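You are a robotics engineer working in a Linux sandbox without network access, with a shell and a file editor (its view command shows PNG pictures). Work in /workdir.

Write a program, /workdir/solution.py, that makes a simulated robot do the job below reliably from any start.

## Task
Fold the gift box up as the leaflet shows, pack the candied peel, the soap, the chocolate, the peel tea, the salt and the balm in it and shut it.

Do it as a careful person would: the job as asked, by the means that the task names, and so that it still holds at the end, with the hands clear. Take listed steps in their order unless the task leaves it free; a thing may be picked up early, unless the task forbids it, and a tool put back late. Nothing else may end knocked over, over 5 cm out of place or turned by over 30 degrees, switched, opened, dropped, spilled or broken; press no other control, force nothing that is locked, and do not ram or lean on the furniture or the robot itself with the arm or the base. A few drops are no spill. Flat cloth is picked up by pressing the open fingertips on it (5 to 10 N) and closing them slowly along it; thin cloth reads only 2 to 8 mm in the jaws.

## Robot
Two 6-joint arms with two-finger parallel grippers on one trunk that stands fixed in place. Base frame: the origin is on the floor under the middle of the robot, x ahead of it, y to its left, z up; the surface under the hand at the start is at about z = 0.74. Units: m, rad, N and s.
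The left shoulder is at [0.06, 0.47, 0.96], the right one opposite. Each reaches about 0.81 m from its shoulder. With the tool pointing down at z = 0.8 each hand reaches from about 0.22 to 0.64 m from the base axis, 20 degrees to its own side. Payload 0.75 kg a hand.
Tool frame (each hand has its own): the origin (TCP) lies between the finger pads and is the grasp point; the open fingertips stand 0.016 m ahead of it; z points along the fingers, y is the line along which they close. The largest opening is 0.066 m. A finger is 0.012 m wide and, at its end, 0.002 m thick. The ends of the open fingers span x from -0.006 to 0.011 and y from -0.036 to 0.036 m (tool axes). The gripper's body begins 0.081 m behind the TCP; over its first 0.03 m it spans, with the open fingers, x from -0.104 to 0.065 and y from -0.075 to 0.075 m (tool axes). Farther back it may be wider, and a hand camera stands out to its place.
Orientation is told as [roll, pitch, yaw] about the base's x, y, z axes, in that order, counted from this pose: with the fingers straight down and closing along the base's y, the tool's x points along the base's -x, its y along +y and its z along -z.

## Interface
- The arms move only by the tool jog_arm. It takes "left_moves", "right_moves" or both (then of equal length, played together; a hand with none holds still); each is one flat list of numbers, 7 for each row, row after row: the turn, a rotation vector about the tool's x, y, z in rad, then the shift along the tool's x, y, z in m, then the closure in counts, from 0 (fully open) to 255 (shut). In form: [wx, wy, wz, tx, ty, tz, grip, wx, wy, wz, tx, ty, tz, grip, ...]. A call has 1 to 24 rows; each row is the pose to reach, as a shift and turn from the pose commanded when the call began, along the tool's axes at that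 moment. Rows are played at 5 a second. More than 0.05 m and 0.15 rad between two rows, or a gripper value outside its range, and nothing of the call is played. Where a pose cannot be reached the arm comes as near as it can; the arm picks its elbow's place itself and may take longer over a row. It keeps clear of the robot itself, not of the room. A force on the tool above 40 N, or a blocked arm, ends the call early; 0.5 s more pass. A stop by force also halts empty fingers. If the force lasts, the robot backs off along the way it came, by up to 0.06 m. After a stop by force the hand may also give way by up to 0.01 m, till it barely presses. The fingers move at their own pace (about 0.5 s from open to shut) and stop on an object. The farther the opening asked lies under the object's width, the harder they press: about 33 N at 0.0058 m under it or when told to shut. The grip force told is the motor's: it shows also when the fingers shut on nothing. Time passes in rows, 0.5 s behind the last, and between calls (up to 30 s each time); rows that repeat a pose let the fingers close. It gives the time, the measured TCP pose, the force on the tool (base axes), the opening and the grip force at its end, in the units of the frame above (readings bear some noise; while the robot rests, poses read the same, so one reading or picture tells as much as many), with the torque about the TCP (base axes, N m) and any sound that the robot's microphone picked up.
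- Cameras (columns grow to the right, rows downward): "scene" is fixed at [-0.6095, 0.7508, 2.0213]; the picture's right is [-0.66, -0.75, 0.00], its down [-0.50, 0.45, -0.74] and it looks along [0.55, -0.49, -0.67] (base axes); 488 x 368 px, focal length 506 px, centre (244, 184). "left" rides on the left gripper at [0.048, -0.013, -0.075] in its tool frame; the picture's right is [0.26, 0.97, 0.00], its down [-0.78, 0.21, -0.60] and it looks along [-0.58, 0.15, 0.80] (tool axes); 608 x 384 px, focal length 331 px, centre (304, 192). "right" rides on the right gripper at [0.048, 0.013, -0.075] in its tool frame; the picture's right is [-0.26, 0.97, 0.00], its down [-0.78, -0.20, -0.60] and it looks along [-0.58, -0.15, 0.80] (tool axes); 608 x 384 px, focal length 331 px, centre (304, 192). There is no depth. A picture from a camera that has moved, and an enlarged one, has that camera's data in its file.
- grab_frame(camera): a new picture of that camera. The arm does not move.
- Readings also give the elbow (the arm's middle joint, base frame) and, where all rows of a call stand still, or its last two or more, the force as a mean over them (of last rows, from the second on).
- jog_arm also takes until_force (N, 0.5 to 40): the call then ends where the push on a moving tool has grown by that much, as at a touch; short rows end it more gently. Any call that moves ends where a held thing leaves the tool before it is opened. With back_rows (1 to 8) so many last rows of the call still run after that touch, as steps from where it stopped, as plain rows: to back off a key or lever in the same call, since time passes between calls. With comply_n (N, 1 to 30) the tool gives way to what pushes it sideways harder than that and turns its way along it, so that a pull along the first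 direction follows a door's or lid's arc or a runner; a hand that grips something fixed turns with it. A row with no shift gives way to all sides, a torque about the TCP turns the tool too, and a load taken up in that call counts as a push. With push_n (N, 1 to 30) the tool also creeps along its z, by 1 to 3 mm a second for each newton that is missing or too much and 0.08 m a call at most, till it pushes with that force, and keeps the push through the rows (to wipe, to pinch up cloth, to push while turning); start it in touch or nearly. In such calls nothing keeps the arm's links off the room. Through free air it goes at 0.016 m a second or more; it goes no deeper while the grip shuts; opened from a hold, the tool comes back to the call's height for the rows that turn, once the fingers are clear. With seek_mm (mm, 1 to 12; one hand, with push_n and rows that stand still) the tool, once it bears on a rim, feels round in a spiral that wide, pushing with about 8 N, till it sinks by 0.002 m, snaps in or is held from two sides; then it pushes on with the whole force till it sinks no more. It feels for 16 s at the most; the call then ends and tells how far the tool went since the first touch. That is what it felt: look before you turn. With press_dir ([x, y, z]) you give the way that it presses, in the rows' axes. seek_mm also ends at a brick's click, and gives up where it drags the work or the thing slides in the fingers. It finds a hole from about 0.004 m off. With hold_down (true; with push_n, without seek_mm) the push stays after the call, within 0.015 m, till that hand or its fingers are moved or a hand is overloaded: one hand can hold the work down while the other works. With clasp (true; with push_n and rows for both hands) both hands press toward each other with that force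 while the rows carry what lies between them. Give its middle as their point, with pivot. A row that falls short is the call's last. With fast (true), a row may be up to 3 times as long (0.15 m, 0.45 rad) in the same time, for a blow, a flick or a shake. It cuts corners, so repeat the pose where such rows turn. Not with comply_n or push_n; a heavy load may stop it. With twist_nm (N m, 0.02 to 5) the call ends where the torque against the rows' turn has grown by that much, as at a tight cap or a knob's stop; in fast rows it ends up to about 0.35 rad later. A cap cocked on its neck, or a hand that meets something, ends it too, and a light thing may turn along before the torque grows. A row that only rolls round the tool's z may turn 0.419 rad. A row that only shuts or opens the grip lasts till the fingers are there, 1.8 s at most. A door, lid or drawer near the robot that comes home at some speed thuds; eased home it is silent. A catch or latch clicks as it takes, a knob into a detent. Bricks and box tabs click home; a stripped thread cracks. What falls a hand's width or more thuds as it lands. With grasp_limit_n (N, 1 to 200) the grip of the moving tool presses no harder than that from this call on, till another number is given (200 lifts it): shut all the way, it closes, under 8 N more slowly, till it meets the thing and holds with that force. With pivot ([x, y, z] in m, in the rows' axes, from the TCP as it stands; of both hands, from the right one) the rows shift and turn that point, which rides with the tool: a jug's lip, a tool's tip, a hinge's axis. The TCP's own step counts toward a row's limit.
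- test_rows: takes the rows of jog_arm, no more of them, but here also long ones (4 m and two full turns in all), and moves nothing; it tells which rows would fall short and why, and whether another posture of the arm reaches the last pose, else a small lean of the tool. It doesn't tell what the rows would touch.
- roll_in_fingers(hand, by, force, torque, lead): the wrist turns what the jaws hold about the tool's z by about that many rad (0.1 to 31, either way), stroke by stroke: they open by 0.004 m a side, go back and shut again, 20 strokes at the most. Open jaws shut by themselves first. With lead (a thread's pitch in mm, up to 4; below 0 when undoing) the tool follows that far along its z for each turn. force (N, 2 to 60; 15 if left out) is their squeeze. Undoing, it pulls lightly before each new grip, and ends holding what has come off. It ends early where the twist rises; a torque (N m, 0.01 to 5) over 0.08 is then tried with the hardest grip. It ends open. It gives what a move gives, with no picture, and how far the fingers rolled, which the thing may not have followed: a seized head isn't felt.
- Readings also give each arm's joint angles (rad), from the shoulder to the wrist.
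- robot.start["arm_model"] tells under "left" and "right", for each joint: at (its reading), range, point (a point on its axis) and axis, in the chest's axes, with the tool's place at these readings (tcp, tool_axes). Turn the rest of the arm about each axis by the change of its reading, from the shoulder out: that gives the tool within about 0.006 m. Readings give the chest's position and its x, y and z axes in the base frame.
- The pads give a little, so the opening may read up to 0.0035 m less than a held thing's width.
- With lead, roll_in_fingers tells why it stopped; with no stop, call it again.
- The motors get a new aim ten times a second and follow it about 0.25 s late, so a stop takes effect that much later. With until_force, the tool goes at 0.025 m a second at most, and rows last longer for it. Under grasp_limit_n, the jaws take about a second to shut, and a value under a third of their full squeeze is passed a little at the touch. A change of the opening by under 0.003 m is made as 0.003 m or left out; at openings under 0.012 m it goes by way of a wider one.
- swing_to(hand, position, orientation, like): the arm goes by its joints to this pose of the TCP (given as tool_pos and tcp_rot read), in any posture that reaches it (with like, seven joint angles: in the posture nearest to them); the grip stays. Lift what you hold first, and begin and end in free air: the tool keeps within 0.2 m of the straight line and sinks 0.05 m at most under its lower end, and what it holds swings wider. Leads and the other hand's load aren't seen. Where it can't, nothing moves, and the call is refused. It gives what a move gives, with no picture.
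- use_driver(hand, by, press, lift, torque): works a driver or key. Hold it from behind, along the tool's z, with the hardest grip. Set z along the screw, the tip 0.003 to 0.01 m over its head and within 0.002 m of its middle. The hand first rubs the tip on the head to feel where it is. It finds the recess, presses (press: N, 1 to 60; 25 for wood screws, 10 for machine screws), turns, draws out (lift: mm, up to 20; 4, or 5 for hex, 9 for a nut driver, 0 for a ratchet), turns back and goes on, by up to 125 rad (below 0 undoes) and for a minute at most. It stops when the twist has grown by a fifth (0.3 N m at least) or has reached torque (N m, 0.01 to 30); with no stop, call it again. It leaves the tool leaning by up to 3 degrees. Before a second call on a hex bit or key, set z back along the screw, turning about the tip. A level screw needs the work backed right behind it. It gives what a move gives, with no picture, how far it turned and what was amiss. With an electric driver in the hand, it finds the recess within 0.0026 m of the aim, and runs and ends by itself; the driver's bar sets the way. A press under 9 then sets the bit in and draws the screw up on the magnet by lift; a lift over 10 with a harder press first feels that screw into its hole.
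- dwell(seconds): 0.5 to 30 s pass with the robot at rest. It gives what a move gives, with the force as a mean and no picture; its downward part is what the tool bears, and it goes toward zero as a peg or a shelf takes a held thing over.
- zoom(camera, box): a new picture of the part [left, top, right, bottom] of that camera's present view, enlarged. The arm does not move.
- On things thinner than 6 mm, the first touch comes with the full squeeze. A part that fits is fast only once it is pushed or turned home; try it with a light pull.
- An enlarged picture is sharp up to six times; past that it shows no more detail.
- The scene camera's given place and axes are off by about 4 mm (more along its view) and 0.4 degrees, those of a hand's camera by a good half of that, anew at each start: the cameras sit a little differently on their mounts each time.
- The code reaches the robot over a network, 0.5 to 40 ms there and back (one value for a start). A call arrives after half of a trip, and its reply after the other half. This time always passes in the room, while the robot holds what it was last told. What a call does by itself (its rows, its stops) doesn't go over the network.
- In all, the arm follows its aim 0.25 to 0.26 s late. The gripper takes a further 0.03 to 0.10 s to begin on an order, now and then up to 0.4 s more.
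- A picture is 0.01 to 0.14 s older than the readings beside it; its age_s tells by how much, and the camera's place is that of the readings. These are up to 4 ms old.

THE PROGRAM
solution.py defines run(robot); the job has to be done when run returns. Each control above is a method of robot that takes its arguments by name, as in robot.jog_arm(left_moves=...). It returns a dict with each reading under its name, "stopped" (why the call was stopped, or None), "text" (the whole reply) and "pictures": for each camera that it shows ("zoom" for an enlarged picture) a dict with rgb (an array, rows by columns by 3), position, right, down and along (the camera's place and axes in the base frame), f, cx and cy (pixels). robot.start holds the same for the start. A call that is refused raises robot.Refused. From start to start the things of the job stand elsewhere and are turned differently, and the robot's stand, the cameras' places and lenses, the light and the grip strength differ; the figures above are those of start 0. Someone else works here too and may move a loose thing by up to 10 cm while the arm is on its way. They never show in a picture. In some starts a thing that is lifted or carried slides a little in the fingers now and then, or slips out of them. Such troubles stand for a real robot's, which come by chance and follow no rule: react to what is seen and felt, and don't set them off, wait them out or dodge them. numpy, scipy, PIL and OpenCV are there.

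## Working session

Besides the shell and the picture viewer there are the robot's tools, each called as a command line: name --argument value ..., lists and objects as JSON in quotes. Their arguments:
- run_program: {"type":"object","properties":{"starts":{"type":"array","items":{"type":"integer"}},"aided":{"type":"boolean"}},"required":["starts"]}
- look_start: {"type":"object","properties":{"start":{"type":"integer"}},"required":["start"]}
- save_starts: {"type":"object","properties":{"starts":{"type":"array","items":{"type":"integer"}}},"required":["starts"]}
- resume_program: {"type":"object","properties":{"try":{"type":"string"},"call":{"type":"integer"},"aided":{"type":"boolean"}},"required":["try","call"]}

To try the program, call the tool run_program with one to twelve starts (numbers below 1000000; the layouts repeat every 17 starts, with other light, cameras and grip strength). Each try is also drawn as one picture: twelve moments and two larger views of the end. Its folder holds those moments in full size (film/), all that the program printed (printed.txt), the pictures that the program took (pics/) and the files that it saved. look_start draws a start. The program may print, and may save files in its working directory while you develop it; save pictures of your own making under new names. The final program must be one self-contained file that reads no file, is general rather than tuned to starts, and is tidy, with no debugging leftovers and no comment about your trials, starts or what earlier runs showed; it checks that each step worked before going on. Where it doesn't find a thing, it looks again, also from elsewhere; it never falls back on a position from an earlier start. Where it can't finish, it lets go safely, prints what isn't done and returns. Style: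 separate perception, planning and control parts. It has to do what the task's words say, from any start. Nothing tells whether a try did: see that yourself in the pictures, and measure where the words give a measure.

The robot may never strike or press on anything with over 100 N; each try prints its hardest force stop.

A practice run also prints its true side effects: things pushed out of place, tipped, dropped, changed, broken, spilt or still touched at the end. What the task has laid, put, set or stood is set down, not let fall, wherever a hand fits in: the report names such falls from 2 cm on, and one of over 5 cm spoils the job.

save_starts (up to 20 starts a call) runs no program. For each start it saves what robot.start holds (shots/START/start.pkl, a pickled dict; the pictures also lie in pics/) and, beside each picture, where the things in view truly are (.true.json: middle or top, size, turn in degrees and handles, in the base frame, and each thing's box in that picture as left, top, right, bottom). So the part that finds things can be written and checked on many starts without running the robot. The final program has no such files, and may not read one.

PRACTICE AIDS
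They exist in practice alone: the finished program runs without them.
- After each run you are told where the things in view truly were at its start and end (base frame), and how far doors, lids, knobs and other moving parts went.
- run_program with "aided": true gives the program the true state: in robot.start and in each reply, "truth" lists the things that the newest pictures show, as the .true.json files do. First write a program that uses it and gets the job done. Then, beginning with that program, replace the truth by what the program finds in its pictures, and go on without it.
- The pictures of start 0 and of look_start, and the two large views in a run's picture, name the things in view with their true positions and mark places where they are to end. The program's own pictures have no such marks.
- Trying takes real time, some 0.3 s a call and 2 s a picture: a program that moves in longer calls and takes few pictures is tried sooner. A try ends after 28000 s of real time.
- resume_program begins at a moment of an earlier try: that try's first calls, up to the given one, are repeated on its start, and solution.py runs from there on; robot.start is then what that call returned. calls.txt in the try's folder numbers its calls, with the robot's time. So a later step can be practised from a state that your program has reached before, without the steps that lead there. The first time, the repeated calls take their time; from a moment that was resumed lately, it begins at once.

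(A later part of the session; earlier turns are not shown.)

```bash
cd /workdir && wc -l src/*.py dev/*.py && cat src/c_control.py
```

```text
   388 src/a_geometry.py
   436 src/b_perception.py
   252 src/c_control.py
   342 src/d_planning.py
   560 src/e_job.py
    17 dev/an3.py
    32 dev/an_cal.py
    25 dev/an_cal2.py
     9 dev/an_det.py
    20 dev/an_items.py
    13 dev/an_k.py
    15 dev/an_leaf.py
    24 dev/an_sag.py
    41 dev/an_tip.py
    18 dev/an_top.py
    41 dev/an_views.py
    71 dev/box.py
     8 dev/build.py
   129 dev/dv.py
    47 dev/fake.py
    77 dev/fit.py
    13 dev/items.py
    37 dev/kin.py
     5 dev/load.py
    15 dev/mont.py
     8 dev/ortho.py
     8 dev/packonly.py
    32 dev/t1.py
    19 dev/t2.py
     8 dev/t3.py
    16 dev/t4.py
     5 dev/t5.py
    25 dev/t_cal.py
    30 dev/t_cal2.py
    50 dev/x_first.py
    61 dev/x_lid.py
    61 dev/x_lid_062.py
    39 dev/x_lift.py
    38 dev/x_stroke.py
  3035 total

# ======================================================================
# Control
# ======================================================================

ROW_SHIFT, ROW_TURN, ROW_SPIN, ROWS_A_CALL = 0.045, 0.14, 0.2, 24
SAG_RATE = vec(0, 0.0223, 0.028, 0.11, 0.085, 0)
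DRAG = vec(0.0038, 0.0133, 0.009, 0.0028, 0.0026, 0.006)
REVERSAL = 0.003
Q_EASY_LOW = vec(-2.5, -1.5, 0.7, -2.4, 0.3, -2.9)
Q_EASY_HIGH = vec(2.5, 1.12, 2.9, 2.4, 2.05, 2.9)
STIFFNESS = vec(85, 240, 215, 52, 80, 10)


def read_pose(reply, hand):
    R = Rotation.from_euler("xyz", reply[hand + "_tcp_rot"]).as_matrix() @ DOWN_POSE
    return pose(R, reply[hand + "_tool_pos"])


def counts(width):
    return float(np.clip(255 * (1 - width / OPEN), 0, 255))


def sag(hand, q):
    """How far the joints give under the arm's weight."""
    elbow, wrist, tool = chain(hand, q)
    load = joint_loads(hand, q, apply(tool, [0, 0, -0.11]), -UP)
    load[:3] += joint_loads(hand, q, (elbow + wrist) / 2, -0.9 * UP)[:3]
    load[:2] += joint_loads(hand, q, (elbow + SHOULDER[hand]) / 2, -0.8 * UP)[:2]
    return SAG_RATE * load


def rows_between(hand, A, B):
    """How many rows the way between two poses takes; near its dead centre the wrist turns fast and needs more."""
    step, trail = twist_of(inverse(A) @ B), [joints_for(hand, blend(A, B, t)) for t in np.linspace(0, 1, 5)]
    spin = 4 * abs(wrap(np.diff([q[3] for q in trail if q is not None]))).max(initial=0)
    return int(max(np.linalg.norm(step[:3]) / ROW_TURN, np.linalg.norm(step[3:]) / ROW_SHIFT, spin / ROW_SPIN)) + 1


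class Step:
    """A tool pose with an opening and a force to exert; what is left out stays as it was."""

    def __init__(self, tool=None, width=None, push=None):
        self.tool, self.width = tool, width
        self.push = None if push is None else np.zeros(3) + push

    def then(self, step):
        step = step if isinstance(step, Step) else Step(step)
        return Step(*(old if new is None else new for old, new in
                      zip((self.tool, self.width, self.push), (step.tool, step.width, step.push))))

    def toward(self, step, t):
        return Step(blend(self.tool, step.tool, t), (1 - t) * self.width + t * step.width,
                    (1 - t) * self.push + t * step.push)


class Arm:
    """One arm: its readings, its errors and what it was last told."""

    def __init__(self, hand, reply):
        self.hand = hand
        self.errors = ArmErrors(hand)
        self.lift = self.cast = 0.0
        self.take(reply)
        self.told_mount = inverse(self.read) @ camera_pose(reply["pictures"][hand])
        self.grip = OPEN
        self.halted()
        self.give_up()

    def take(self, reply):
        self.read = read_pose(reply, self.hand)
        self.q = np.delete(reply[self.hand + "_joint angles"], 2)
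        self.width = reply[self.hand + "_grip_width"]
        self.force = np.array(reply[self.hand + "_ft_force"])
        self.squeeze = reply[self.hand + "_gripper_force"]

    def halted(self):
        """At the start and after a stop the robot just holds the arm where it is."""
        self.ordered = forward(self.hand, self.q - sag(self.hand, self.q))
        self.adrift = True

    def give_up(self):
        """Drops what the arm was last meant to do."""
        self.wanted, self.aim = self.ordered, self.q.copy()
        self.heading, self.push = np.zeros(6), np.zeros(3)

    @property
    def tool(self):
        """Where the tool truly is."""
        return shifted(self.errors.tool(self.q, self.read), self.lift * UP)

    @property
    def goal(self):
        """Where the tool was last meant to be."""
        return shifted(self.errors.tool(self.aim, forward(self.hand, self.aim)), self.lift * UP)

    def lowest(self, side=0):
        """The height of the lowest point of one finger (side +1 or -1) or of both."""
        return finger_points(self.tool, self.width, side)[:, 2].min()

    def hulls(self):
        """Convex parts that cover the hand and the forearm, in the room."""
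        elbow, wrist, _ = chain(self.hand, self.q)
        joint = block([-0.035] * 3, [0.035] * 3)
        return [apply(self.tool, hull) for hull in hand_hulls(self.width)] + [np.vstack([elbow + joint, wrist + joint])]

    def joints(self, T):
        q = self.errors.joints(shifted(T, -self.lift * UP))
        if q is None or np.any(q < Q_LOW + 0.03) or np.any(q > Q_HIGH - 0.015):
            raise Missed(f"the {self.hand} hand cannot reach {np.round(T[:3, 3], 3)}")
        return q

    def at_ease(self, T):
        """Whether the arm takes that pose with room to spare."""
        q = self.errors.joints(T)
        return q is not None and np.all(q > Q_EASY_LOW) and np.all(q < Q_EASY_HIGH)

    def easiest(self, poses):
        """The first of the poses that the arm takes with room to spare."""
        for T in poses:
            if self.at_ease(T):
                return T
        raise Missed(f"the {self.hand} hand cannot reach its work")

    def order_for(self, q, push):
        """The pose to order so that, in spite of sag and friction, the joints come to q and exert that push."""
        self.heading = np.clip(self.heading + (q - self.aim) / REVERSAL, -1, 1)
        self.aim, self.push = q, push
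        give = joint_loads(self.hand, q, apply(forward(self.hand, q), TIP), push) / STIFFNESS
        self.wanted = forward(self.hand, q - sag(self.hand, q) + DRAG * self.heading + give)
        return self.wanted


class Body:
    """Moves the two arms along true poses."""

    def __init__(self, robot):
        self.robot = robot
        self.arms = {hand: Arm(hand, robot.start) for hand in HANDS}
        self.reply = robot.start
        self.clicks = 0

    def take(self, reply):
        self.reply = reply
        self.clicks += str(reply.get("heard")).count("click")
        for arm in self.arms.values():
            arm.take(reply)

    def swing(self, hand, q):
        arm = self.arms[hand]
        arm.heading[:] = 0
        order = arm.order_for(q, np.zeros(3))
        angles = Rotation.from_matrix(order[:3, :3] @ DOWN_POSE).as_euler("xyz")
        self.take(self.robot.swing_to(hand=hand, position=order[:3, 3].tolist(), orientation=angles.tolist(),
                                      like=np.insert(q, 2, 0).tolist()))
        arm.ordered, arm.adrift = order, False

    def travel(self, hand, end, width=None):
        """Takes a hand through free air, by a straight way of its joints."""
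        arm = self.arms[hand]
        start = arm.aim
        width = arm.grip if width is None else width
        trail = [forward(hand, start + t * (end - start)) for t in np.linspace(0, 1, 9)]
        gaps = np.array([twist_of(inverse(A) @ B) for A, B in zip(trail, trail[1:])])
        n = int(8 * max(np.linalg.norm(gaps[:, :3], axis=1).max() / 0.13,
                        np.linalg.norm(gaps[:, 3:], axis=1).max() / 0.04)) + 1
        step = Step(None, width, 0)
        return self.play({hand: [(start + (k + 1) / n * (end - start), step) for k in range(n)]})

    def limit_grip(self, hand, force):
        arm = self.arms[hand]
        self.take(self.robot.jog_arm(**{hand + "_moves": [0.0] * 6 + [counts(arm.grip)]}, grasp_limit_n=force))

    def wait(self, seconds):
        self.take(self.robot.dwell(seconds=seconds))

    def move(self, speed=0.15, **paths):
        """Takes each hand through its list of steps; two lists are played together."""
        tracks = {}
        for hand, path in paths.items():
            arm = self.arms[hand]
            tracks[hand] = [Step(arm.goal, arm.grip, arm.push)]
            for step in path:
                tracks[hand].append(tracks[hand][-1].then(step))
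        legs = max(map(len, tracks.values()))
        for track in tracks.values():
            track += [track[-1]] * (legs - len(track))
        shift = min(speed / 5, 0.03)
        plan = {hand: [] for hand in tracks}
        for k in range(1, legs):
            gaps = [twist_of(inverse(track[k - 1].tool) @ track[k].tool) for track in tracks.values()]
            n = int(max(max(np.linalg.norm(gap[3:]) / shift, np.linalg.norm(gap[:3]) / min(0.11, shift * 12))
                        for gap in gaps)) + 1
            for hand, track in tracks.items():
                steps = [track[k - 1].toward(track[k], (i + 1) / n) for i in range(n)]
                plan[hand] += [(self.arms[hand].joints(step.tool), step) for step in steps]
        return self.play(plan)

    def play(self, plan):
        """Plays the rows, and goes on where a held thing only left the fingers; tells whether all were played."""
        orders = {hand: [(self.arms[hand].order_for(q, step.push), step.width) for q, step in rows]
                  for hand, rows in plan.items()}
        played = True
        while any(orders.values()):
            orders, call, done = self._within_limits(orders), {}, ROWS_A_CALL
            for hand, rows in orders.items():
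                arm, rows = self.arms[hand], rows[:ROWS_A_CALL]
                back = inverse(arm.ordered)
                call[hand + "_moves"] = [float(v) for T, width in rows for v in (*twist_of(back @ T), counts(width))]
                arm.ordered, arm.grip = rows[-1]
            self.take(self.robot.jog_arm(**call))
            if not self.reply["stopped"]:
                if any("out of reach" in key for key in self.reply):
                    for hand in orders:
                        self.arms[hand].halted()
                        self.arms[hand].give_up()
                    return False
                orders = {hand: rows[done:] for hand, rows in orders.items()}
                continue
            for arm in self.arms.values():
                arm.halted()
            slip = re.search(r"row (\d+).*left the tool", self.reply["stopped"])
            if slip:
                orders = {hand: rows[max(int(slip[1]) - 1, 1):] or rows[-1:] for hand, rows in orders.items()}
            else:
                for hand in orders:
                    self.arms[hand].give_up()
                orders, played = {}, False
            count = max([1, *map(len, orders.values())])
            orders = {hand: orders.get(hand, [(arm.wanted, arm.grip)] * count) for hand, arm in self.arms.items()}
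        return played

    def _within_limits(self, orders):
        """Adds rows where the step between two is longer than the robot takes."""
        last = {hand: self.arms[hand].ordered for hand in orders}
        out = {hand: [] for hand in orders}
        for row in zip(*orders.values()):
            n = max(rows_between(hand, last[hand], T) for hand, (T, _) in zip(orders, row))
            for hand, (T, width) in zip(orders, row):
                out[hand] += [(blend(last[hand], T, (k + 1) / n), width) for k in range(n)]
                last[hand] = T
        return out

    def look(self, hand):
        """A picture from that hand's camera, once the arm has come to rest."""
        arm = self.arms[hand]
        self.take(self.robot.dwell(seconds=0.5))
        picture = self.robot.grab_frame(camera=hand)["pictures"][hand]
        view = View(picture, hand, arm.told_mount, arm.width, arm.errors, arm.cast)
        for hull in self.arms[OTHER[hand]].hulls():
            view.hide(apply(inverse(view.camera), hull), 6)
        return view
```

```bash
cd /workdir && cat src/d_planning.py
```

```text
# ======================================================================
# Planning: the moves that the job is made of
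# ======================================================================

CLEAR = 0.12
LOOKOUTS = {
    "left": [(-0.15, 0.3, 2.1, 0.85, 1.5, -0.1), (0.35, 0.2, 2.0, 0.15, 0.35, -1.65), (0.2, -0.1, 2.6, 1.3, 0.5, -2.1),
             (0.45, 0.65, 1.3, 0.0, 1.35, -2.15), (1.4, 0.55, 1.5, -1.25, 1.0, -2.35),
             (1.55, 0.1, 2.3, -1.65, 1.05, -1.85), (1.2, 0.6, 1.15, -0.1, 1.7, 0.65)],
    "right": [(0.6, 0.2, 2.1, -0.25, 0.4, -0.5), (1.4, 0.45, 1.6, -1.1, 0.75, -2.6), (0.6, 0.9, 0.85, 0.4, 1.6, -1.05),
              (0.1, 0.45, 2.0, 0.95, 1.3, -1.3), (1.4, 0.5, 1.4, -0.55, 1.6, 0.8), (0.3, 0.75, 1.4, 1.1, 1.15, 2.55),
              (0.15, -0.3, 2.6, 1.6, 0.8, 1.5)]}
PARKED = {hand: hand_pose(vec(0.33, -0.36 * MIRROR[hand], 0.97), -UP, vec(0, 1, 0)) for hand in HANDS}


# Where along its crease a flat panel is taken, how deep it is, how far it is to stay folded, how far it may be bent,
# how the hand sways along the crease, how hard it pins the card, and where the camera then looks.
Flat = namedtuple("Flat", "at depth enough most sway force look")
FLATS = {"left side": Flat(0.04, 0.0547, 75, 139, 0, 15, (-0.11, 0.0)),
         "right side": Flat(0.06, 0.0547, 75, 139, -0.15, 17, (0.13, 0.0)),
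         "inner wall": Flat(0, 0.0524, 52, 112, 0, 21, (0, -0.13)),
         "left lid wing": Flat(0.016, 0.047, 82, 170, 0, 14, (-0.1, 0.17)),
         "right lid wing": Flat(0.016, 0.047, 82, 170, 0.2, 17, (0.12, 0.17)),
         "lid flap": Flat(0, 0.0462, 45, 95, 0, 16, (0, 0.32))}


def outward(hand, point):
    """The level direction from that hand's shoulder to a point."""
    return unit((point - SHOULDER[hand]) * [1, 1, 0])


def tries(count, trouble):
    """Counts the attempts at a step, and fails when they are used up."""
    yield from range(count)
    raise Failed(trouble)


class Moves:
    """What the hands can do with the box, and what is known of it."""

    def __init__(self, body):
        self.body, self.arms = body, body.arms
        self.box = Box(FOLDING_PLACE)
        self.firm = ()

    def note(self, text):
        pass

    # ---- getting about ----

    def move(self, hand, steps, speed=0.15):
        if not self.body.move(speed=speed, **{hand: steps}):
            raise Missed(f"the {hand} hand met something")

    def rise(self, hand, height=CLEAR):
        """Lets go of any push and takes the hand straight up."""
        arm = self.arms[hand]
        here = arm.tool if arm.push.any() else arm.goal
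        if here[2, 3] < TABLE + height - 0.005:
            self.move(hand, [Step(here, push=0), shifted(here, UP * (TABLE + height - here[2, 3]))])

    def go_over(self, hand, T, width, height=CLEAR):
        """Takes the hand up and across, till it stands over the pose T with that opening."""
        arm = self.arms[hand]
        self.rise(hand, height)
        for _ in range(3):
            if arm.adrift:
                self.body.swing(hand, arm.aim)
            if self.body.travel(hand, arm.joints(shifted(T, UP * max(TABLE + height - T[2, 3], 0))), width):
                if width is not None and abs(arm.width - width) > 0.002:
                    self.body.wait(2.0)
                return
            self.body.move(**{hand: [shifted(arm.goal, 0.04 * UP)]})
        raise Missed(f"the {hand} hand met something on its way")

    def park(self, hand):
        for _ in tries(3, f"the {hand} hand could not be drawn clear"):
            with self.attempt():
                return self.go_over(hand, PARKED[hand], None)

    def make_good(self, hand, T, local=TIP, ways=(1, 1, 1), within=0.0012):
        """Moves on by what a point of the hand still lacks of its place in the pose T."""
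        arm = self.arms[hand]
        for _ in range(4):
            lack = (apply(T, local) - apply(arm.tool, local)) * ways
            if np.linalg.norm(lack) < within:
                break
            self.move(hand, [shifted(arm.goal, 0.8 * lack * min(1, 0.01 / np.linalg.norm(lack)))], 0.03)

    def stand_off(self):
        """Both hands let go of what they hold or touch, and draw back."""
        for hand, arm in sorted(self.arms.items(), key=lambda item: -item[1].push[2]):
            if arm.tool[2, 3] < TABLE + CLEAR + 0.03:
                width = min(arm.width + 0.015, OPEN) if arm.width > 0.0015 else 0.0
                back = shifted(arm.tool, 0.01 * UP - 0.03 * arm.tool[:3, 2])
                self.body.move(0.06, **{hand: [Step(arm.tool, width, 0)] * 4 + [back]})
                self.body.move(**{hand: [shifted(back, UP * max(TABLE + CLEAR - back[2, 3], 0))]})

    @contextmanager
    def attempt(self):
        """Frees the hands where what is tried within goes wrong, so that it can be looked at and tried again."""
        try:
            yield
        except Missed as why:
            self.note(f"MISSED {why}")
            self.stand_off()

    # ---- looking ----

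    def look_round(self, hand):
        """Views of the table in very different postures of that arm; they also tell its camera's colour cast."""
        arm, views = self.arms[hand], []
        for joints in LOOKOUTS[hand]:
            self.body.travel(hand, vec(*joints), OPEN)
            views.append(self.body.look(hand))
        self.park(hand)
        arm.cast = colour_cast(views)
        for view in views:
            view.balance(arm.cast)
        return views

    def get_bearings(self):
        """Finds the flat blank, and by it how both arms truly stand."""
        for hand in HANDS:
            self.body.swing(hand, self.arms[hand].joints(PARKED[hand]))
        for _ in tries(4, "the flat box was not found"):
            found = calibrate_on_blank([view for hand in HANDS for view in self.look_round(hand)])
            if found:
                errors, self.box = found
                for hand in HANDS:
                    self.arms[hand].errors = errors[hand]
                return

    def view_of(self, hand, point, distance=0.28, way=None, slope=66):
        """Looks at a point along the level direction `way`, from as nearly that slope as the arm allows."""
        arm = self.arms[hand]
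        way = outward(hand, point) if way is None else unit(way)
        right = np.cross(UP, way)

        def tool(slope):
            along = leaning(way, 100 - slope)
            place = point - distance * leaning(way, 90 - slope)
            return pose(np.column_stack([right, np.cross(along, right), along]), place) @ inverse(arm.told_mount)

        for _ in tries(3, f"the {hand} hand could not get a view of its work"):
            with self.attempt():
                self.go_over(hand, arm.easiest(map(tool, [*range(slope, 20, -4), *range(slope, 100, 4)])), OPEN)
                return self.body.look(hand)

    def survey(self, hand, x, y, names=(), distance=0.28, **how):
        """Looks at that part of the box, if need be from farther off, and brings what is known of it up to date."""
        for k in tries(3, "the box was lost from sight"):
            view = self.view_of(hand, self.box.point(x + 0.02 * k, y), distance + 0.04 * k, **how)
            box, agreement = follow_box(view, self.box, names, self.firm)
            self.note_fit(view, box, agreement)
            if agreement.share() > (0.75, 0.65, 0.5)[k]:
                self.box = box
                return view

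    # ---- holding and shifting the box ----

    def press(self, hand, x, y, force, lean):
        """Presses the shut fingers on a panel that lies flat, and learns by the touch how high they truly are."""
        arm = self.arms[hand]
        T = finger_pose(self.box.point(x, y, CARD / 2), leaning(vec(0, MIRROR[hand], 0), lean), vec(0, 1, 0))
        self.go_over(hand, T, 0)
        self.move(hand, [shifted(T, 0.012 * UP)])
        self.move(hand, [T, Step(push=-force / 2 * UP), Step(push=-force * UP)], 0.03)
        lift = arm.lift + TABLE + CARD - arm.lowest()
        if abs(lift) > 0.0045:
            raise Missed(f"the {hand} fingers did not come down on the card")
        arm.lift = lift

    def slide(self, place):
        """The left hand presses on the box's floor and slides the box to that place, where it goes on holding it."""
        arm = self.arms["left"]
        self.press("left", 0, 0.04, 15, 35)
        shift = vec(*(place[:2] - self.box.place[:2]), 0)
        end = apply(arm.tool, TIP) + shift
        self.move("left", [shifted(arm.goal, shift)], 0.06)
        self.box = self.box.moved(shift)
        for _ in range(5):
            lack = (end - apply(arm.tool, TIP)) * [1, 1, 0]
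            if np.linalg.norm(lack) < 0.002:
                break
            self.move("left", [shifted(arm.goal, lack)], 0.04)
        self.move("left", [arm.tool], 0.04)

    def slide_to(self, place, within=0.012):
        """Sees to it that the box lies at that place, however it is turned."""
        for _ in tries(5, "the box could not be slid into place"):
            if apart(self.box.place, place) < within:
                return
            self.park("right")
            with self.attempt():
                self.slide(place)
            self.survey("left", 0, 0.04)

    def take(self, hand, name, point, along, states, force=15, depth=0.035, width=0.03):
        """Grips a standing panel so that the hand can follow it through those states of the box."""
        arm = self.arms[hand]
        grips = [Grip(name, point, along, side) for side in (1, -1)]
        grips = [grip for grip in grips if all(arm.at_ease(grip.on(box)) for box in states)]
        if not grips:
            raise Missed(f"the {hand} hand cannot reach the {name}")
        grip = min(grips, key=lambda grip: max(abs(arm.joints(grip.on(box))[5]) for box in states))
        T = pose(grip.on(states[0])[:3, :3], grip.on(self.box)[:3, 3])
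        above = shifted(T, -depth * T[:3, 2])
        self.go_over(hand, above, width)
        self.move(hand, [above])
        self.make_good(hand, above, within=0.002)
        self.body.limit_grip(hand, force)
        self.move(hand, [shifted(arm.goal, depth * T[:3, 2])], 0.06)
        self.make_good(hand, T)
        self.move(hand, [Step(width=0)] * 6)
        self.note("  gripped")
        if not 0.0008 < arm.width < 0.008:
            raise Missed(f"the {name} is not in the fingers")
        return grip

    def let_go(self, hand, width=0.026, depth=0.04):
        arm = self.arms[hand]
        self.move(hand, [Step(arm.tool, push=0)] + [Step(width=width)] * 2, 0.05)
        self.move(hand, [shifted(arm.goal, -depth * arm.goal[:3, 2])], 0.08)

    def carry(self, place):
        """The left hand takes the box to that place by its near side."""
        arm, start = self.arms["left"], self.box.place
        way = [Box(start + t * (place - start), self.box.angles) for t in np.linspace(0, 1, 5)]
        self.take("left", "left side", (-0.129, 0.04, 0), (1, 0), way)
        held = inverse(self.box.frame) @ arm.tool
        self.move("left", [shifted(box.frame @ held, 0.004 * UP) for box in way] + [way[-1].frame @ held], 0.07)
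        self.box = way[-1]
        self.make_good("left", self.box.frame @ held, within=0.002)
        self.let_go("left")

    def bring_to(self, place, within=0.012, askew=4):
        """Sees to it that the box stands at that place, square to the robot."""
        for _ in tries(4, "the box could not be put in place"):
            if apart(self.box.place, place) < within and abs(self.box.place[2] - place[2]) < rad(askew):
                return
            self.park("right")
            with self.attempt():
                self.carry(place)
            self.survey("left", 0, 0.04)

    # ---- folding a panel that lies flat, with one hand ----

    def land(self, hand, T, width, force, aside=0.0):
        """Comes down from above, by `aside` beside the pose T, then goes to that pose and presses there."""
        hover, high = shifted(T, 0.006 * UP), shifted(T, 0.06 * UP + aside)
        self.go_over(hand, high, width)
        self.move(hand, [high])
        self.make_good(hand, high, within=0.002)
        self.move(hand, [shifted(hover, aside), hover], 0.08)
        self.make_good(hand, hover)
        self.move(hand, [shifted(self.arms[hand].goal, -0.006 * UP), Step(push=-force / 2 * UP),
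                         Step(push=-force * UP)], 0.03)

    def stroke(self, name, force):
        """One left finger pins the card behind a crease, while the other takes the panel's edge up."""
        at, depth, _, most, sway, _, _ = FLATS[name]
        hand, arm, crease, sway = "left", self.arms["left"], Crease(self.box, name, at), self.box.way(0, sway)
        side = 1 if np.cross(crease.up, crease.out) @ outward(hand, crease.hinge) < 0 else -1
        reach, height = depth * np.cos(rad(crease.fold)), depth * np.sin(rad(max(crease.fold, 0)))
        flat = crease.fold < 9

        def rolled(point, finger, degrees, gap):
            return finger_pose(point, unit(sway - crease.way(degrees + 90)), side * crease.way(degrees), finger, gap)

        self.body.limit_grip(hand, 12 if flat else 8)
        if flat:
            width = min(depth + (0.004 if name == "inner wall" else 0.014), OPEN)
            foot = crease.hinge + (depth + 0.006) * crease.out - CARD / 2 * UP
            self.land(hand, rolled(foot, side, -6, width), width, 3)
            foot = foot - 0.007 * crease.out
            self.move(hand, [shifted(arm.goal, -0.007 * crease.out)], 0.02)
            self.make_good(hand, rolled(foot, side, -6, width), pad_end(side, width), (1, 1, 0), 0.0015)
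            foot = apply(arm.tool, pad_end(side, width)) * [1, 1, 0] + TABLE * UP
            self.move(hand, [Step(rolled(foot, side, -5, width), push=-(force + 3) * UP)], 0.02)
            level = arm.lowest(side)
            for degrees in np.arange(-3.3, 1.5, 0.35):
                self.move(hand, [rolled(foot, side, degrees, width)], 0.02)
                if arm.lowest(side) > max(level + 0.0003, arm.lowest(-side) - 0.0033):
                    break
            self.note(f"  level {degrees:.1f} rise {(arm.lowest(side) - level) * 1000:.2f}")
            start, back, height = degrees - 0.4, arm.width - depth, 0.0
        else:
            start, back = -1.0, min(OPEN - 0.005 - reach + FLARE * height, 0.032)
            T = rolled(crease.hinge - back * crease.out + CARD / 2 * UP, -side, start, OPEN)
            self.land(hand, T, OPEN, force, 0.006 * crease.out)
        pin = apply(arm.tool, pad_end(-side, arm.width)) * [1, 1, 0] + (TABLE + CARD) * UP
        back = back if flat else (crease.hinge - pin) @ crease.out

        def lead(degrees):
            """By how much the panel is ahead of the hand's roll while its edge sticks to the finger."""
            return np.arcsin(min((height + back * np.sin(rad(degrees))) / depth, 0.93))

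        def carried(degrees):
            gap = depth * np.cos(lead(degrees)) + back * np.cos(rad(degrees)) - FLARE * height
            return Step(rolled(pin, -side, degrees, gap), gap - (0.010 if flat else 0.007))

        roll = next((a for a in range(42, 15, -1) if a + np.degrees(lead(a)) <= most), 15)
        self.move(hand, [carried(start)] * 5, 0.02)
        self.note("  touch")
        if flat:
            self.move(hand, [carried(a) for a in np.r_[np.arange(start, 4, 0.5), np.linspace(4, 16, 9)]], 0.035)
            self.body.wait(4.0)
            self.note("  paused")
        rolls = np.linspace(16, roll, 17) if flat else np.r_[np.arange(start, 4), np.linspace(4, roll, 17)]
        self.move(hand, [carried(a) for a in rolls], 0.035)
        fold = roll + np.degrees(lead(roll))
        if lead(roll) > rad(58) and most > 120:
            self.note("  rolled")
            lean = rad(roll) + FLARE
            fold = min(np.degrees(lean + np.arccos(-np.cos(lean) * back / depth)), most)
            gap = (back * np.sin(rad(fold)) + CARD) / np.sin(rad(fold - roll))
            self.body.limit_grip(hand, 16)
            self.move(hand, [Step(rolled(pin, -side, roll, gap), max(gap - 0.006, 0), -(force + 2) * UP)], 0.008)
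        self.body.wait(6.0)
        self.note(f"  held {fold:.0f} back {back * 1000:.1f} grip {arm.grip * 1000:.1f}")
        self.move(hand, [Step(rolled(pin, -side, roll, OPEN), OPEN, -10 * UP)], 0.02)
        self.move(hand, [Step(arm.tool, push=0), shifted(rolled(pin, -side, roll, OPEN), 0.005 * UP),
                         shifted(rolled(pin + 0.004 * crease.out, -side, 15, OPEN), 0.012 * UP)], 0.06)
        self.box = self.box.folded({name: rad(min(rest_after(fold), 90))})

    def fold_flat_panel(self, name):
        """Strokes a panel up until it stays folded far enough: more firmly after a slip, less so after a stop."""
        home, plan, extra = self.box.place, FLATS[name], 0
        for _ in tries(18, f"the {name} would not fold"):
            before, change = self.box.fold(name), -3
            if before > plan.enough:
                return
            self.slide_to(home, 0.035)
            with self.attempt():
                self.stroke(name, plan.force + extra)
                change = 2
            self.survey("left", *plan.look, [name], way=self.box.way(0, -1))
            self.note(f"{name} force {plan.force + extra}")
            if change < 0 or self.box.fold(name) < before + 5:
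                extra = np.clip(extra + change, -6, 6)
```

```bash
cd /workdir && sed -n 1,300p src/e_job.py
```

```text
# ======================================================================
# Planning: the job, step by step
# ======================================================================

EAR_PLACE = vec(0.368, 0.21, 0.0)
FRONT_PLACE = vec(0.355, 0.025, 0.0)
LID_PLACE = vec(0.415, 0.03, 0.0)
PACKING_PLACE = vec(0.36, -0.02, 0.0)
FRONT = ("front wall", "wall top", "inner wall")
TRAY = {"left side": 89, "right side": 89, "left front ear": 90, "right front ear": 90}
ROLL_COURSE = [(0, 55), (8, 80), (13, 105), (25, 120), (60, 120)]
RIDGE_Y, RIDGE_Z = -0.0765, 0.0595
FORMER_X = 0.06
BACKSTOP_Y = HALF_Y + CARD / 2 + 0.0015
SLOTS = {False: [(0.056, -0.024), (-0.056, -0.024), (0.0, 0.034)],
         True: [(0.057, 0.032), (-0.057, 0.032), (0.0, -0.023)]}
GIFT_SPOTS = sorted((vec(x, y, TABLE) for x in np.arange(0.28, 0.73, 0.04) for y in np.arange(-0.54, -0.05, 0.04)),
                    key=lambda spot: apart(spot, (0.4, -0.26)))
GRASP_HEIGHT, GRASP_FORCE = 0.007, 4


def in_radians(degrees):
    return {name: rad(angle) for name, angle in degrees.items()}


def past_leaflet(points):
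    """How far the points reach into the room ahead that is left to the leaflet."""
    points = points[points[:, 1] < 0.23]
    return np.max(points[:, 0] - 0.595 - 0.3 * (points[:, 2] - TABLE), initial=-1.0)


class Job(Moves):
    """The leaflet's steps, each tried until it is seen to be done."""

    # ---- the sides and their ears ----

    def fold_sides(self):
        shift = vec(0.335, 0.13 - 0.09 * self.box.place[2], 0) - self.box.point(-HALF_X, 0.04)
        allowed = max(past_leaflet(self.box.corners()), 0)
        shift[0] -= max(past_leaflet(self.box.moved(shift).corners()) - allowed, 0)
        self.slide_to(self.box.moved(shift).place)
        self.fold_flat_panel("left side")
        self.bring_to(FOLDING_PLACE)
        self.fold_flat_panel("right side")

    def square_side(self, name, end=146.5):
        """Presses a side down into the box, farther than a stroke takes it, so that it stays upright."""
        arm, crease = self.arms["left"], Crease(self.box, name, 0.03)

        def on_side(degrees):
            along = leaning(-crease.out, np.interp(degrees, (78, 135), (14, 5)))
            return hand_pose(crease.point(degrees, 0.045, CARD / 2 + 0.002), along, self.box.way(1, 0))

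        start, force = shifted(on_side(min(crease.fold, 76)), 0.012 * crease.out), 10
        self.go_over("left", start, 0)
        self.move("left", [start])
        self.note(f"  beside {self.box.local(apply(arm.tool, TIP)) * 1000}")
        self.move("left", [on_side(a) for a in np.linspace(78, end, 8)], 0.04)
        for _ in range(12):
            self.move("left", [Step(push=-force * UP)] * 3)
            force = np.clip(force + 0.7 * (end - crease.angle_of(apply(arm.tool, TIP))), 0, 34)
            self.note(f"  side {crease.angle_of(apply(arm.tool, TIP)):.1f} next {force:.0f} {self.box.local(apply(arm.tool, TIP)) * 1000}")
        self.move("left", [Step(arm.tool, push=0)] + [on_side(a) for a in np.linspace(140, 80, 6)] + [start], 0.05)

    def square_sides(self):
        self.bring_to(EAR_PLACE)
        for name in ("left side", "right side"):
            ears = [ear for ear in NAMES if PANELS[ear][0] == name]
            for _ in tries(3, f"the {name} would not stand upright"):
                self.bring_to(EAR_PLACE, 0.03, 12)
                with self.attempt():
                    self.hold_blank(0, -0.11)
                    self.square_side(name)
                    self.box = self.box.folded(in_radians({name: 87} | dict.fromkeys(ears, -12)))
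                self.survey("left", 0, 0, [name, *ears])
                self.note(name)
                if self.box.fold(name) > 83:
                    break

    def hold_blank(self, x, y):
        """The right hand presses there on the part of the blank that still lies flat, unless it does so already."""
        right = self.arms["right"]
        if not right.push.any() or apart(right.tool[:3, 3], self.box.point(x, y)) > 0.04:
            self.park("left")
            self.press("right", x, y, 15, 38)

    def fold_ear(self, name, end=155):
        """Grips an ear, turns it well past square, holds it there and brings it back to where it rests."""
        wall, (x, y), _, _ = PANELS[name]
        across, along = np.sign(x), np.sign(y)

        def states(*degrees):
            return [self.box.folded({wall: rad(89.5), name: rad(a)}) for a in np.linspace(*degrees, 8)]

        there, back = states(max(self.box.fold(name), -22), end), states(end, rest_after(end) - 4)
        grip = self.take("left", name, (across * 0.131, along * 0.119, 0), (-across, 0), there, 20)
        self.move("left", [grip.on(box) for box in there], 0.05)
        self.make_good("left", grip.on(there[-1]))
        self.body.wait(6.0)
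        self.note("  turned")
        self.box = self.box.folded({name: back[-1].angles[name]})
        self.move("left", [grip.on(box) for box in back], 0.05)
        self.let_go("left")

    def fold_ears(self):
        for name, hold in (("left back ear", -0.06), ("right back ear", -0.06), ("right front ear", -0.06),
                           ("left front ear", 0.07)):
            for _ in tries(4, f"the {name} would not fold"):
                self.bring_to(EAR_PLACE, 0.03, 12)
                with self.attempt():
                    self.hold_blank(hold, -0.175)
                    self.fold_ear(name)
                self.survey("left", 0, 0, [name])
                self.note(name)
                if self.box.fold(name) > 83:
                    break
        self.park("right")

    # ---- the front wall ----

    def front(self, wall, top, inner):
        return self.box.folded(in_radians(dict(zip(FRONT, (wall, top, inner)))))

    def raise_front_wall(self):
        """Grips the inner wall and lifts the front wall by it, long enough for its crease to set."""
        wall, inner = self.box.fold("front wall"), self.box.fold("inner wall")
        there = [self.front(a, 0, b) for a, b in np.linspace((wall, inner), (70, 46), 9)]
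        back = [self.front(a, 0, b) for a, b in np.linspace((70, 46), (40, 54), 4)]
        grip = self.take("right", "inner wall", (-0.05, -0.185, 0), (0, 1), there, 20)
        self.move("right", [grip.on(box) for box in there], 0.05)
        self.make_good("right", grip.on(there[-1]))
        self.body.wait(6.0)
        self.note("  raised")
        self.move("right", [grip.on(box) for box in back], 0.05)
        self.box = back[-1]
        self.let_go("right")

    def under_front_wall(self, degrees, force=0, off=0.0):
        """The open right hand with its lower fingertip on the front wall, folded by that angle."""
        crease, inward = Crease(self.box, "front wall", FORMER_X), self.box.way(0, 1)
        tip = crease.point(degrees, 0.053, CARD / 2 + off)
        return Step(hand_pose(tip, leaning(inward, 52), inward, pad_end(-1, OPEN)), OPEN,
                    force * crease.way(degrees + 90))

    def former(self, top, inner):
        """One fingertip on the upright front wall and the other on the inner wall, with its creases so folded."""
        box, inward = self.front(90, top, inner), self.box.way(0, 1)
        tip = Crease(box, "front wall", FORMER_X).point(90, 0.033)
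        span = Crease(box, "inner wall", FORMER_X).point(inner, 0.026) - tip
        lean = np.clip(np.degrees(np.arctan2(span @ UP, span @ inward)), -3, 52)
        gap = min(np.linalg.norm(span), OPEN)
        return Step(hand_pose(tip, leaning(inward, lean), inward, pad_end(-1, gap)), gap,
                    5 * inward - 3 * np.sin(rad(top + inner)) * UP)

    def roll_front_wall(self):
        """One finger stands the front wall up against the ears; the other then draws the inner wall over and down."""
        right, wall = self.arms["right"], self.box.fold("front wall")
        under = self.under_front_wall(wall, off=0.006).tool
        start = shifted(under, -0.05 * under[:3, 2])
        self.body.limit_grip("right", 30)
        self.go_over("right", start, OPEN)
        self.move("right", [start])
        self.make_good("right", start, within=0.002)
        self.move("right", [under], 0.05)
        self.note("  ready")
        self.move("right", [self.under_front_wall(a, f) for a, f in np.linspace((wall, 1), (94, 6), 8)], 0.04)
        self.box = self.box.moved(self.box.way(0, self.box.local(apply(right.tool, pad_end(-1, right.width)))[1]
                                               + HALF_Y + CARD / 2))
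        self.note(f"  up {self.box.place * 1000}")
        self.move("right", [self.former(*ROLL_COURSE[0])], 0.03)
        for first, last in zip(ROLL_COURSE, ROLL_COURSE[1:]):
            self.move("right", [self.former(*state) for state in np.linspace(first, last, 8)], 0.04)
            self.note(f"  formed {np.round(last[:3])}")
        self.move("right", [Step(width=0)] * 8)
        self.body.wait(3.0)
        self.note("  squeezed")
        if not 0.005 < right.width < 0.024:
            raise Missed("the front wall is not between the fingers")
        self.move("right", [Step(right.tool, push=0)], 0.02)
        self.box = self.front(90, 35, 128).folded(in_radians(TRAY))

    def press_tabs_home(self):
        """The left fingers press on the wall's top, beside the right ones that hold it folded, till the tabs click."""
        self.survey("left", -0.03, 0.01, distance=0.3, slope=54)
        self.note("  seen")
        T = hand_pose(self.box.point(-0.078, RIDGE_Y, RIDGE_Z), leaning(self.box.way(0, -1), 30), self.box.way(1, 0))
        self.go_over("left", shifted(T, self.box.way(0, 0.06)), 0, 0.11)
        self.move("left", [shifted(T, 0.012 * UP)])
        self.make_good("left", shifted(T, 0.012 * UP))
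        self.move("left", [shifted(self.arms["left"].goal, -0.012 * UP)], 0.02)
        clicks = self.body.clicks
        self.move("left", [Step(push=-force * UP) for force in (5, 10, 15)], 0.02)
        for _ in range(4):
            for squeeze, force in ((30, 15), (14, 24), (8, 29), (5, 32)):
                self.body.limit_grip("right", squeeze)
                self.move("left", [Step(push=-force * UP)] * 10)
                self.note(f"  squeeze {squeeze} push {force}")
            if self.body.clicks > clicks:
                break
        self.body.wait(4.0)
        self.rise("left")
        self.park("left")
        self.let_go("right", 0.03)
        self.box = self.front(90, 79, 101) if self.body.clicks > clicks else self.front(52, 32, 72)

    def fold_front(self):
        self.fold_flat_panel("inner wall")
        for _ in tries(4, "the front wall would not lock"):
            with self.attempt():
                if not self.arms["left"].push.any():
                    self.park("right")
                    self.slide(FRONT_PLACE)
                    self.survey("right", 0, -0.1, ["inner wall"] if self.box.fold("front wall") < 28 else ())
                    self.note("front held")
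                if self.box.fold("front wall") < 28:
                    self.raise_front_wall()
                else:
                    self.roll_front_wall()
                    self.press_tabs_home()
            self.survey("right", 0, -0.07, ["front wall", "inner wall"])
            self.note("front")
            if self.box.fold("front wall") > 84:
                break
        self.box = self.front(90, 79, 101).folded(in_radians(TRAY))
        self.firm = (*FRONT, *TRAY)
        self.park("right")

    # ---- the back wall and the lid ----

    def crease_lid(self):
        """Creases the lid's wings and its flap while the lid still lies on the table."""
        self.slide_to(LID_PLACE)
        for name in ("left lid wing", "right lid wing", "lid flap"):
            self.fold_flat_panel(name)

    def hold_by_ridge(self):
        """The right fingers press on the front wall's top, well out of the lid's way."""
        T = hand_pose(self.box.point(0, RIDGE_Y, RIDGE_Z), leaning(self.box.way(0, 1), 52), self.box.way(0, 1))
        self.go_over("right", T, 0, 0.14)
        self.move("right", [shifted(T, 0.012 * UP)])
        self.make_good("right", shifted(T, 0.012 * UP))
        self.move("right", [shifted(self.arms["right"].goal, -0.012 * UP), Step(push=-6 * UP), Step(push=-12 * UP)], 0.03)

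    def back(self, wall, lid, flap=None):
        return self.box.folded(in_radians({"back wall": wall, "lid": lid} | ({"lid flap": flap} if flap else {})))

    def from_behind(self, point, lean):
        """The left hand's pose with its shut fingertips at that point, pointing toward the box's front."""
        return hand_pose(point, leaning(self.box.way(0, -1), lean), self.box.way(0, 1, -1))

    def behind_lid(self, wall, lid, radius, lean=72):
        return self.from_behind(Crease(self.back(wall, lid), "lid").point(lid, radius, CARD / 2 + 0.002), lean)

    def lift_lid(self):
        """Lifts the lid by its flap, so that it stays far enough off the table for a finger to get under it."""
        there = [self.back(0.3 * a, 0.7 * a) for a in np.linspace(self.box.fold("back wall", "lid"), 46, 6)]
        back = [self.back(0.3 * a, 0.7 * a) for a in np.linspace(46, 18, 4)]
        grip = self.take("left", "lid flap", (0.0, 0.315, 0), (0, -1), there)
        self.move("left", [grip.on(box) for box in there], 0.08)
        self.make_good("left", grip.on(there[-1]), within=0.003)
        self.body.wait(5.0)
        self.note("  lifted")
        self.move("left", [grip.on(box) for box in back], 0.08)
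        self.box = back[-1]
        self.let_go("left")
        self.note("  let go")

    def push_back_wall_up(self):
        """The left fingers get under the lid, work down to its crease and push the back wall upright."""
        scoop = [self.from_behind(self.box.point(0, y, z), lean) for y, z, lean in
                 ((0.315, 0.012, 45), (0.272, 0.012, 45), (0.258, 0.06, 70), (0.215, 0.07, 75), (0.165, 0.06, 72))]
        self.go_over("left", scoop[0], 0, 0.14)
        self.move("left", scoop, 0.07)
        self.note("  under")
        for wall, lid in ((30, 36), (45, 33), (60, 32), (75, 30), (90, 28)):
            T = self.behind_lid(wall, lid, 0.048)
            self.move("left", [T], 0.05)
            self.make_good("left", T, within=0.003)
            self.note(f"  wall {wall} {lid}")
        self.body.wait(6.0)
        self.note("  held")
        self.move("left", [self.behind_lid(70, 22, 0.048), self.behind_lid(45, 12, 0.055)], 0.08)
        self.box = self.back(48, 12)
        self.leave_lid()

    def leave_lid(self):
        """The left hand comes out from under the lid."""
        out = shifted(self.arms["left"].goal, self.box.way(0, 0.08))
        self.move("left", [out, shifted(out, self.box.way(0, 0.02, 0.08))])

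    def raise_back_wall(self):
        self.bring_to(PACKING_PLACE, 0.008, 3)
        for _ in tries(3, "the back wall would not stand up"):
            with self.attempt():
                self.hold_by_ridge()
                self.lift_lid()
                self.push_back_wall_up()
            self.survey("right", 0, 0.03, ["back wall", "lid"], 0.33)
            self.note("back wall")
```

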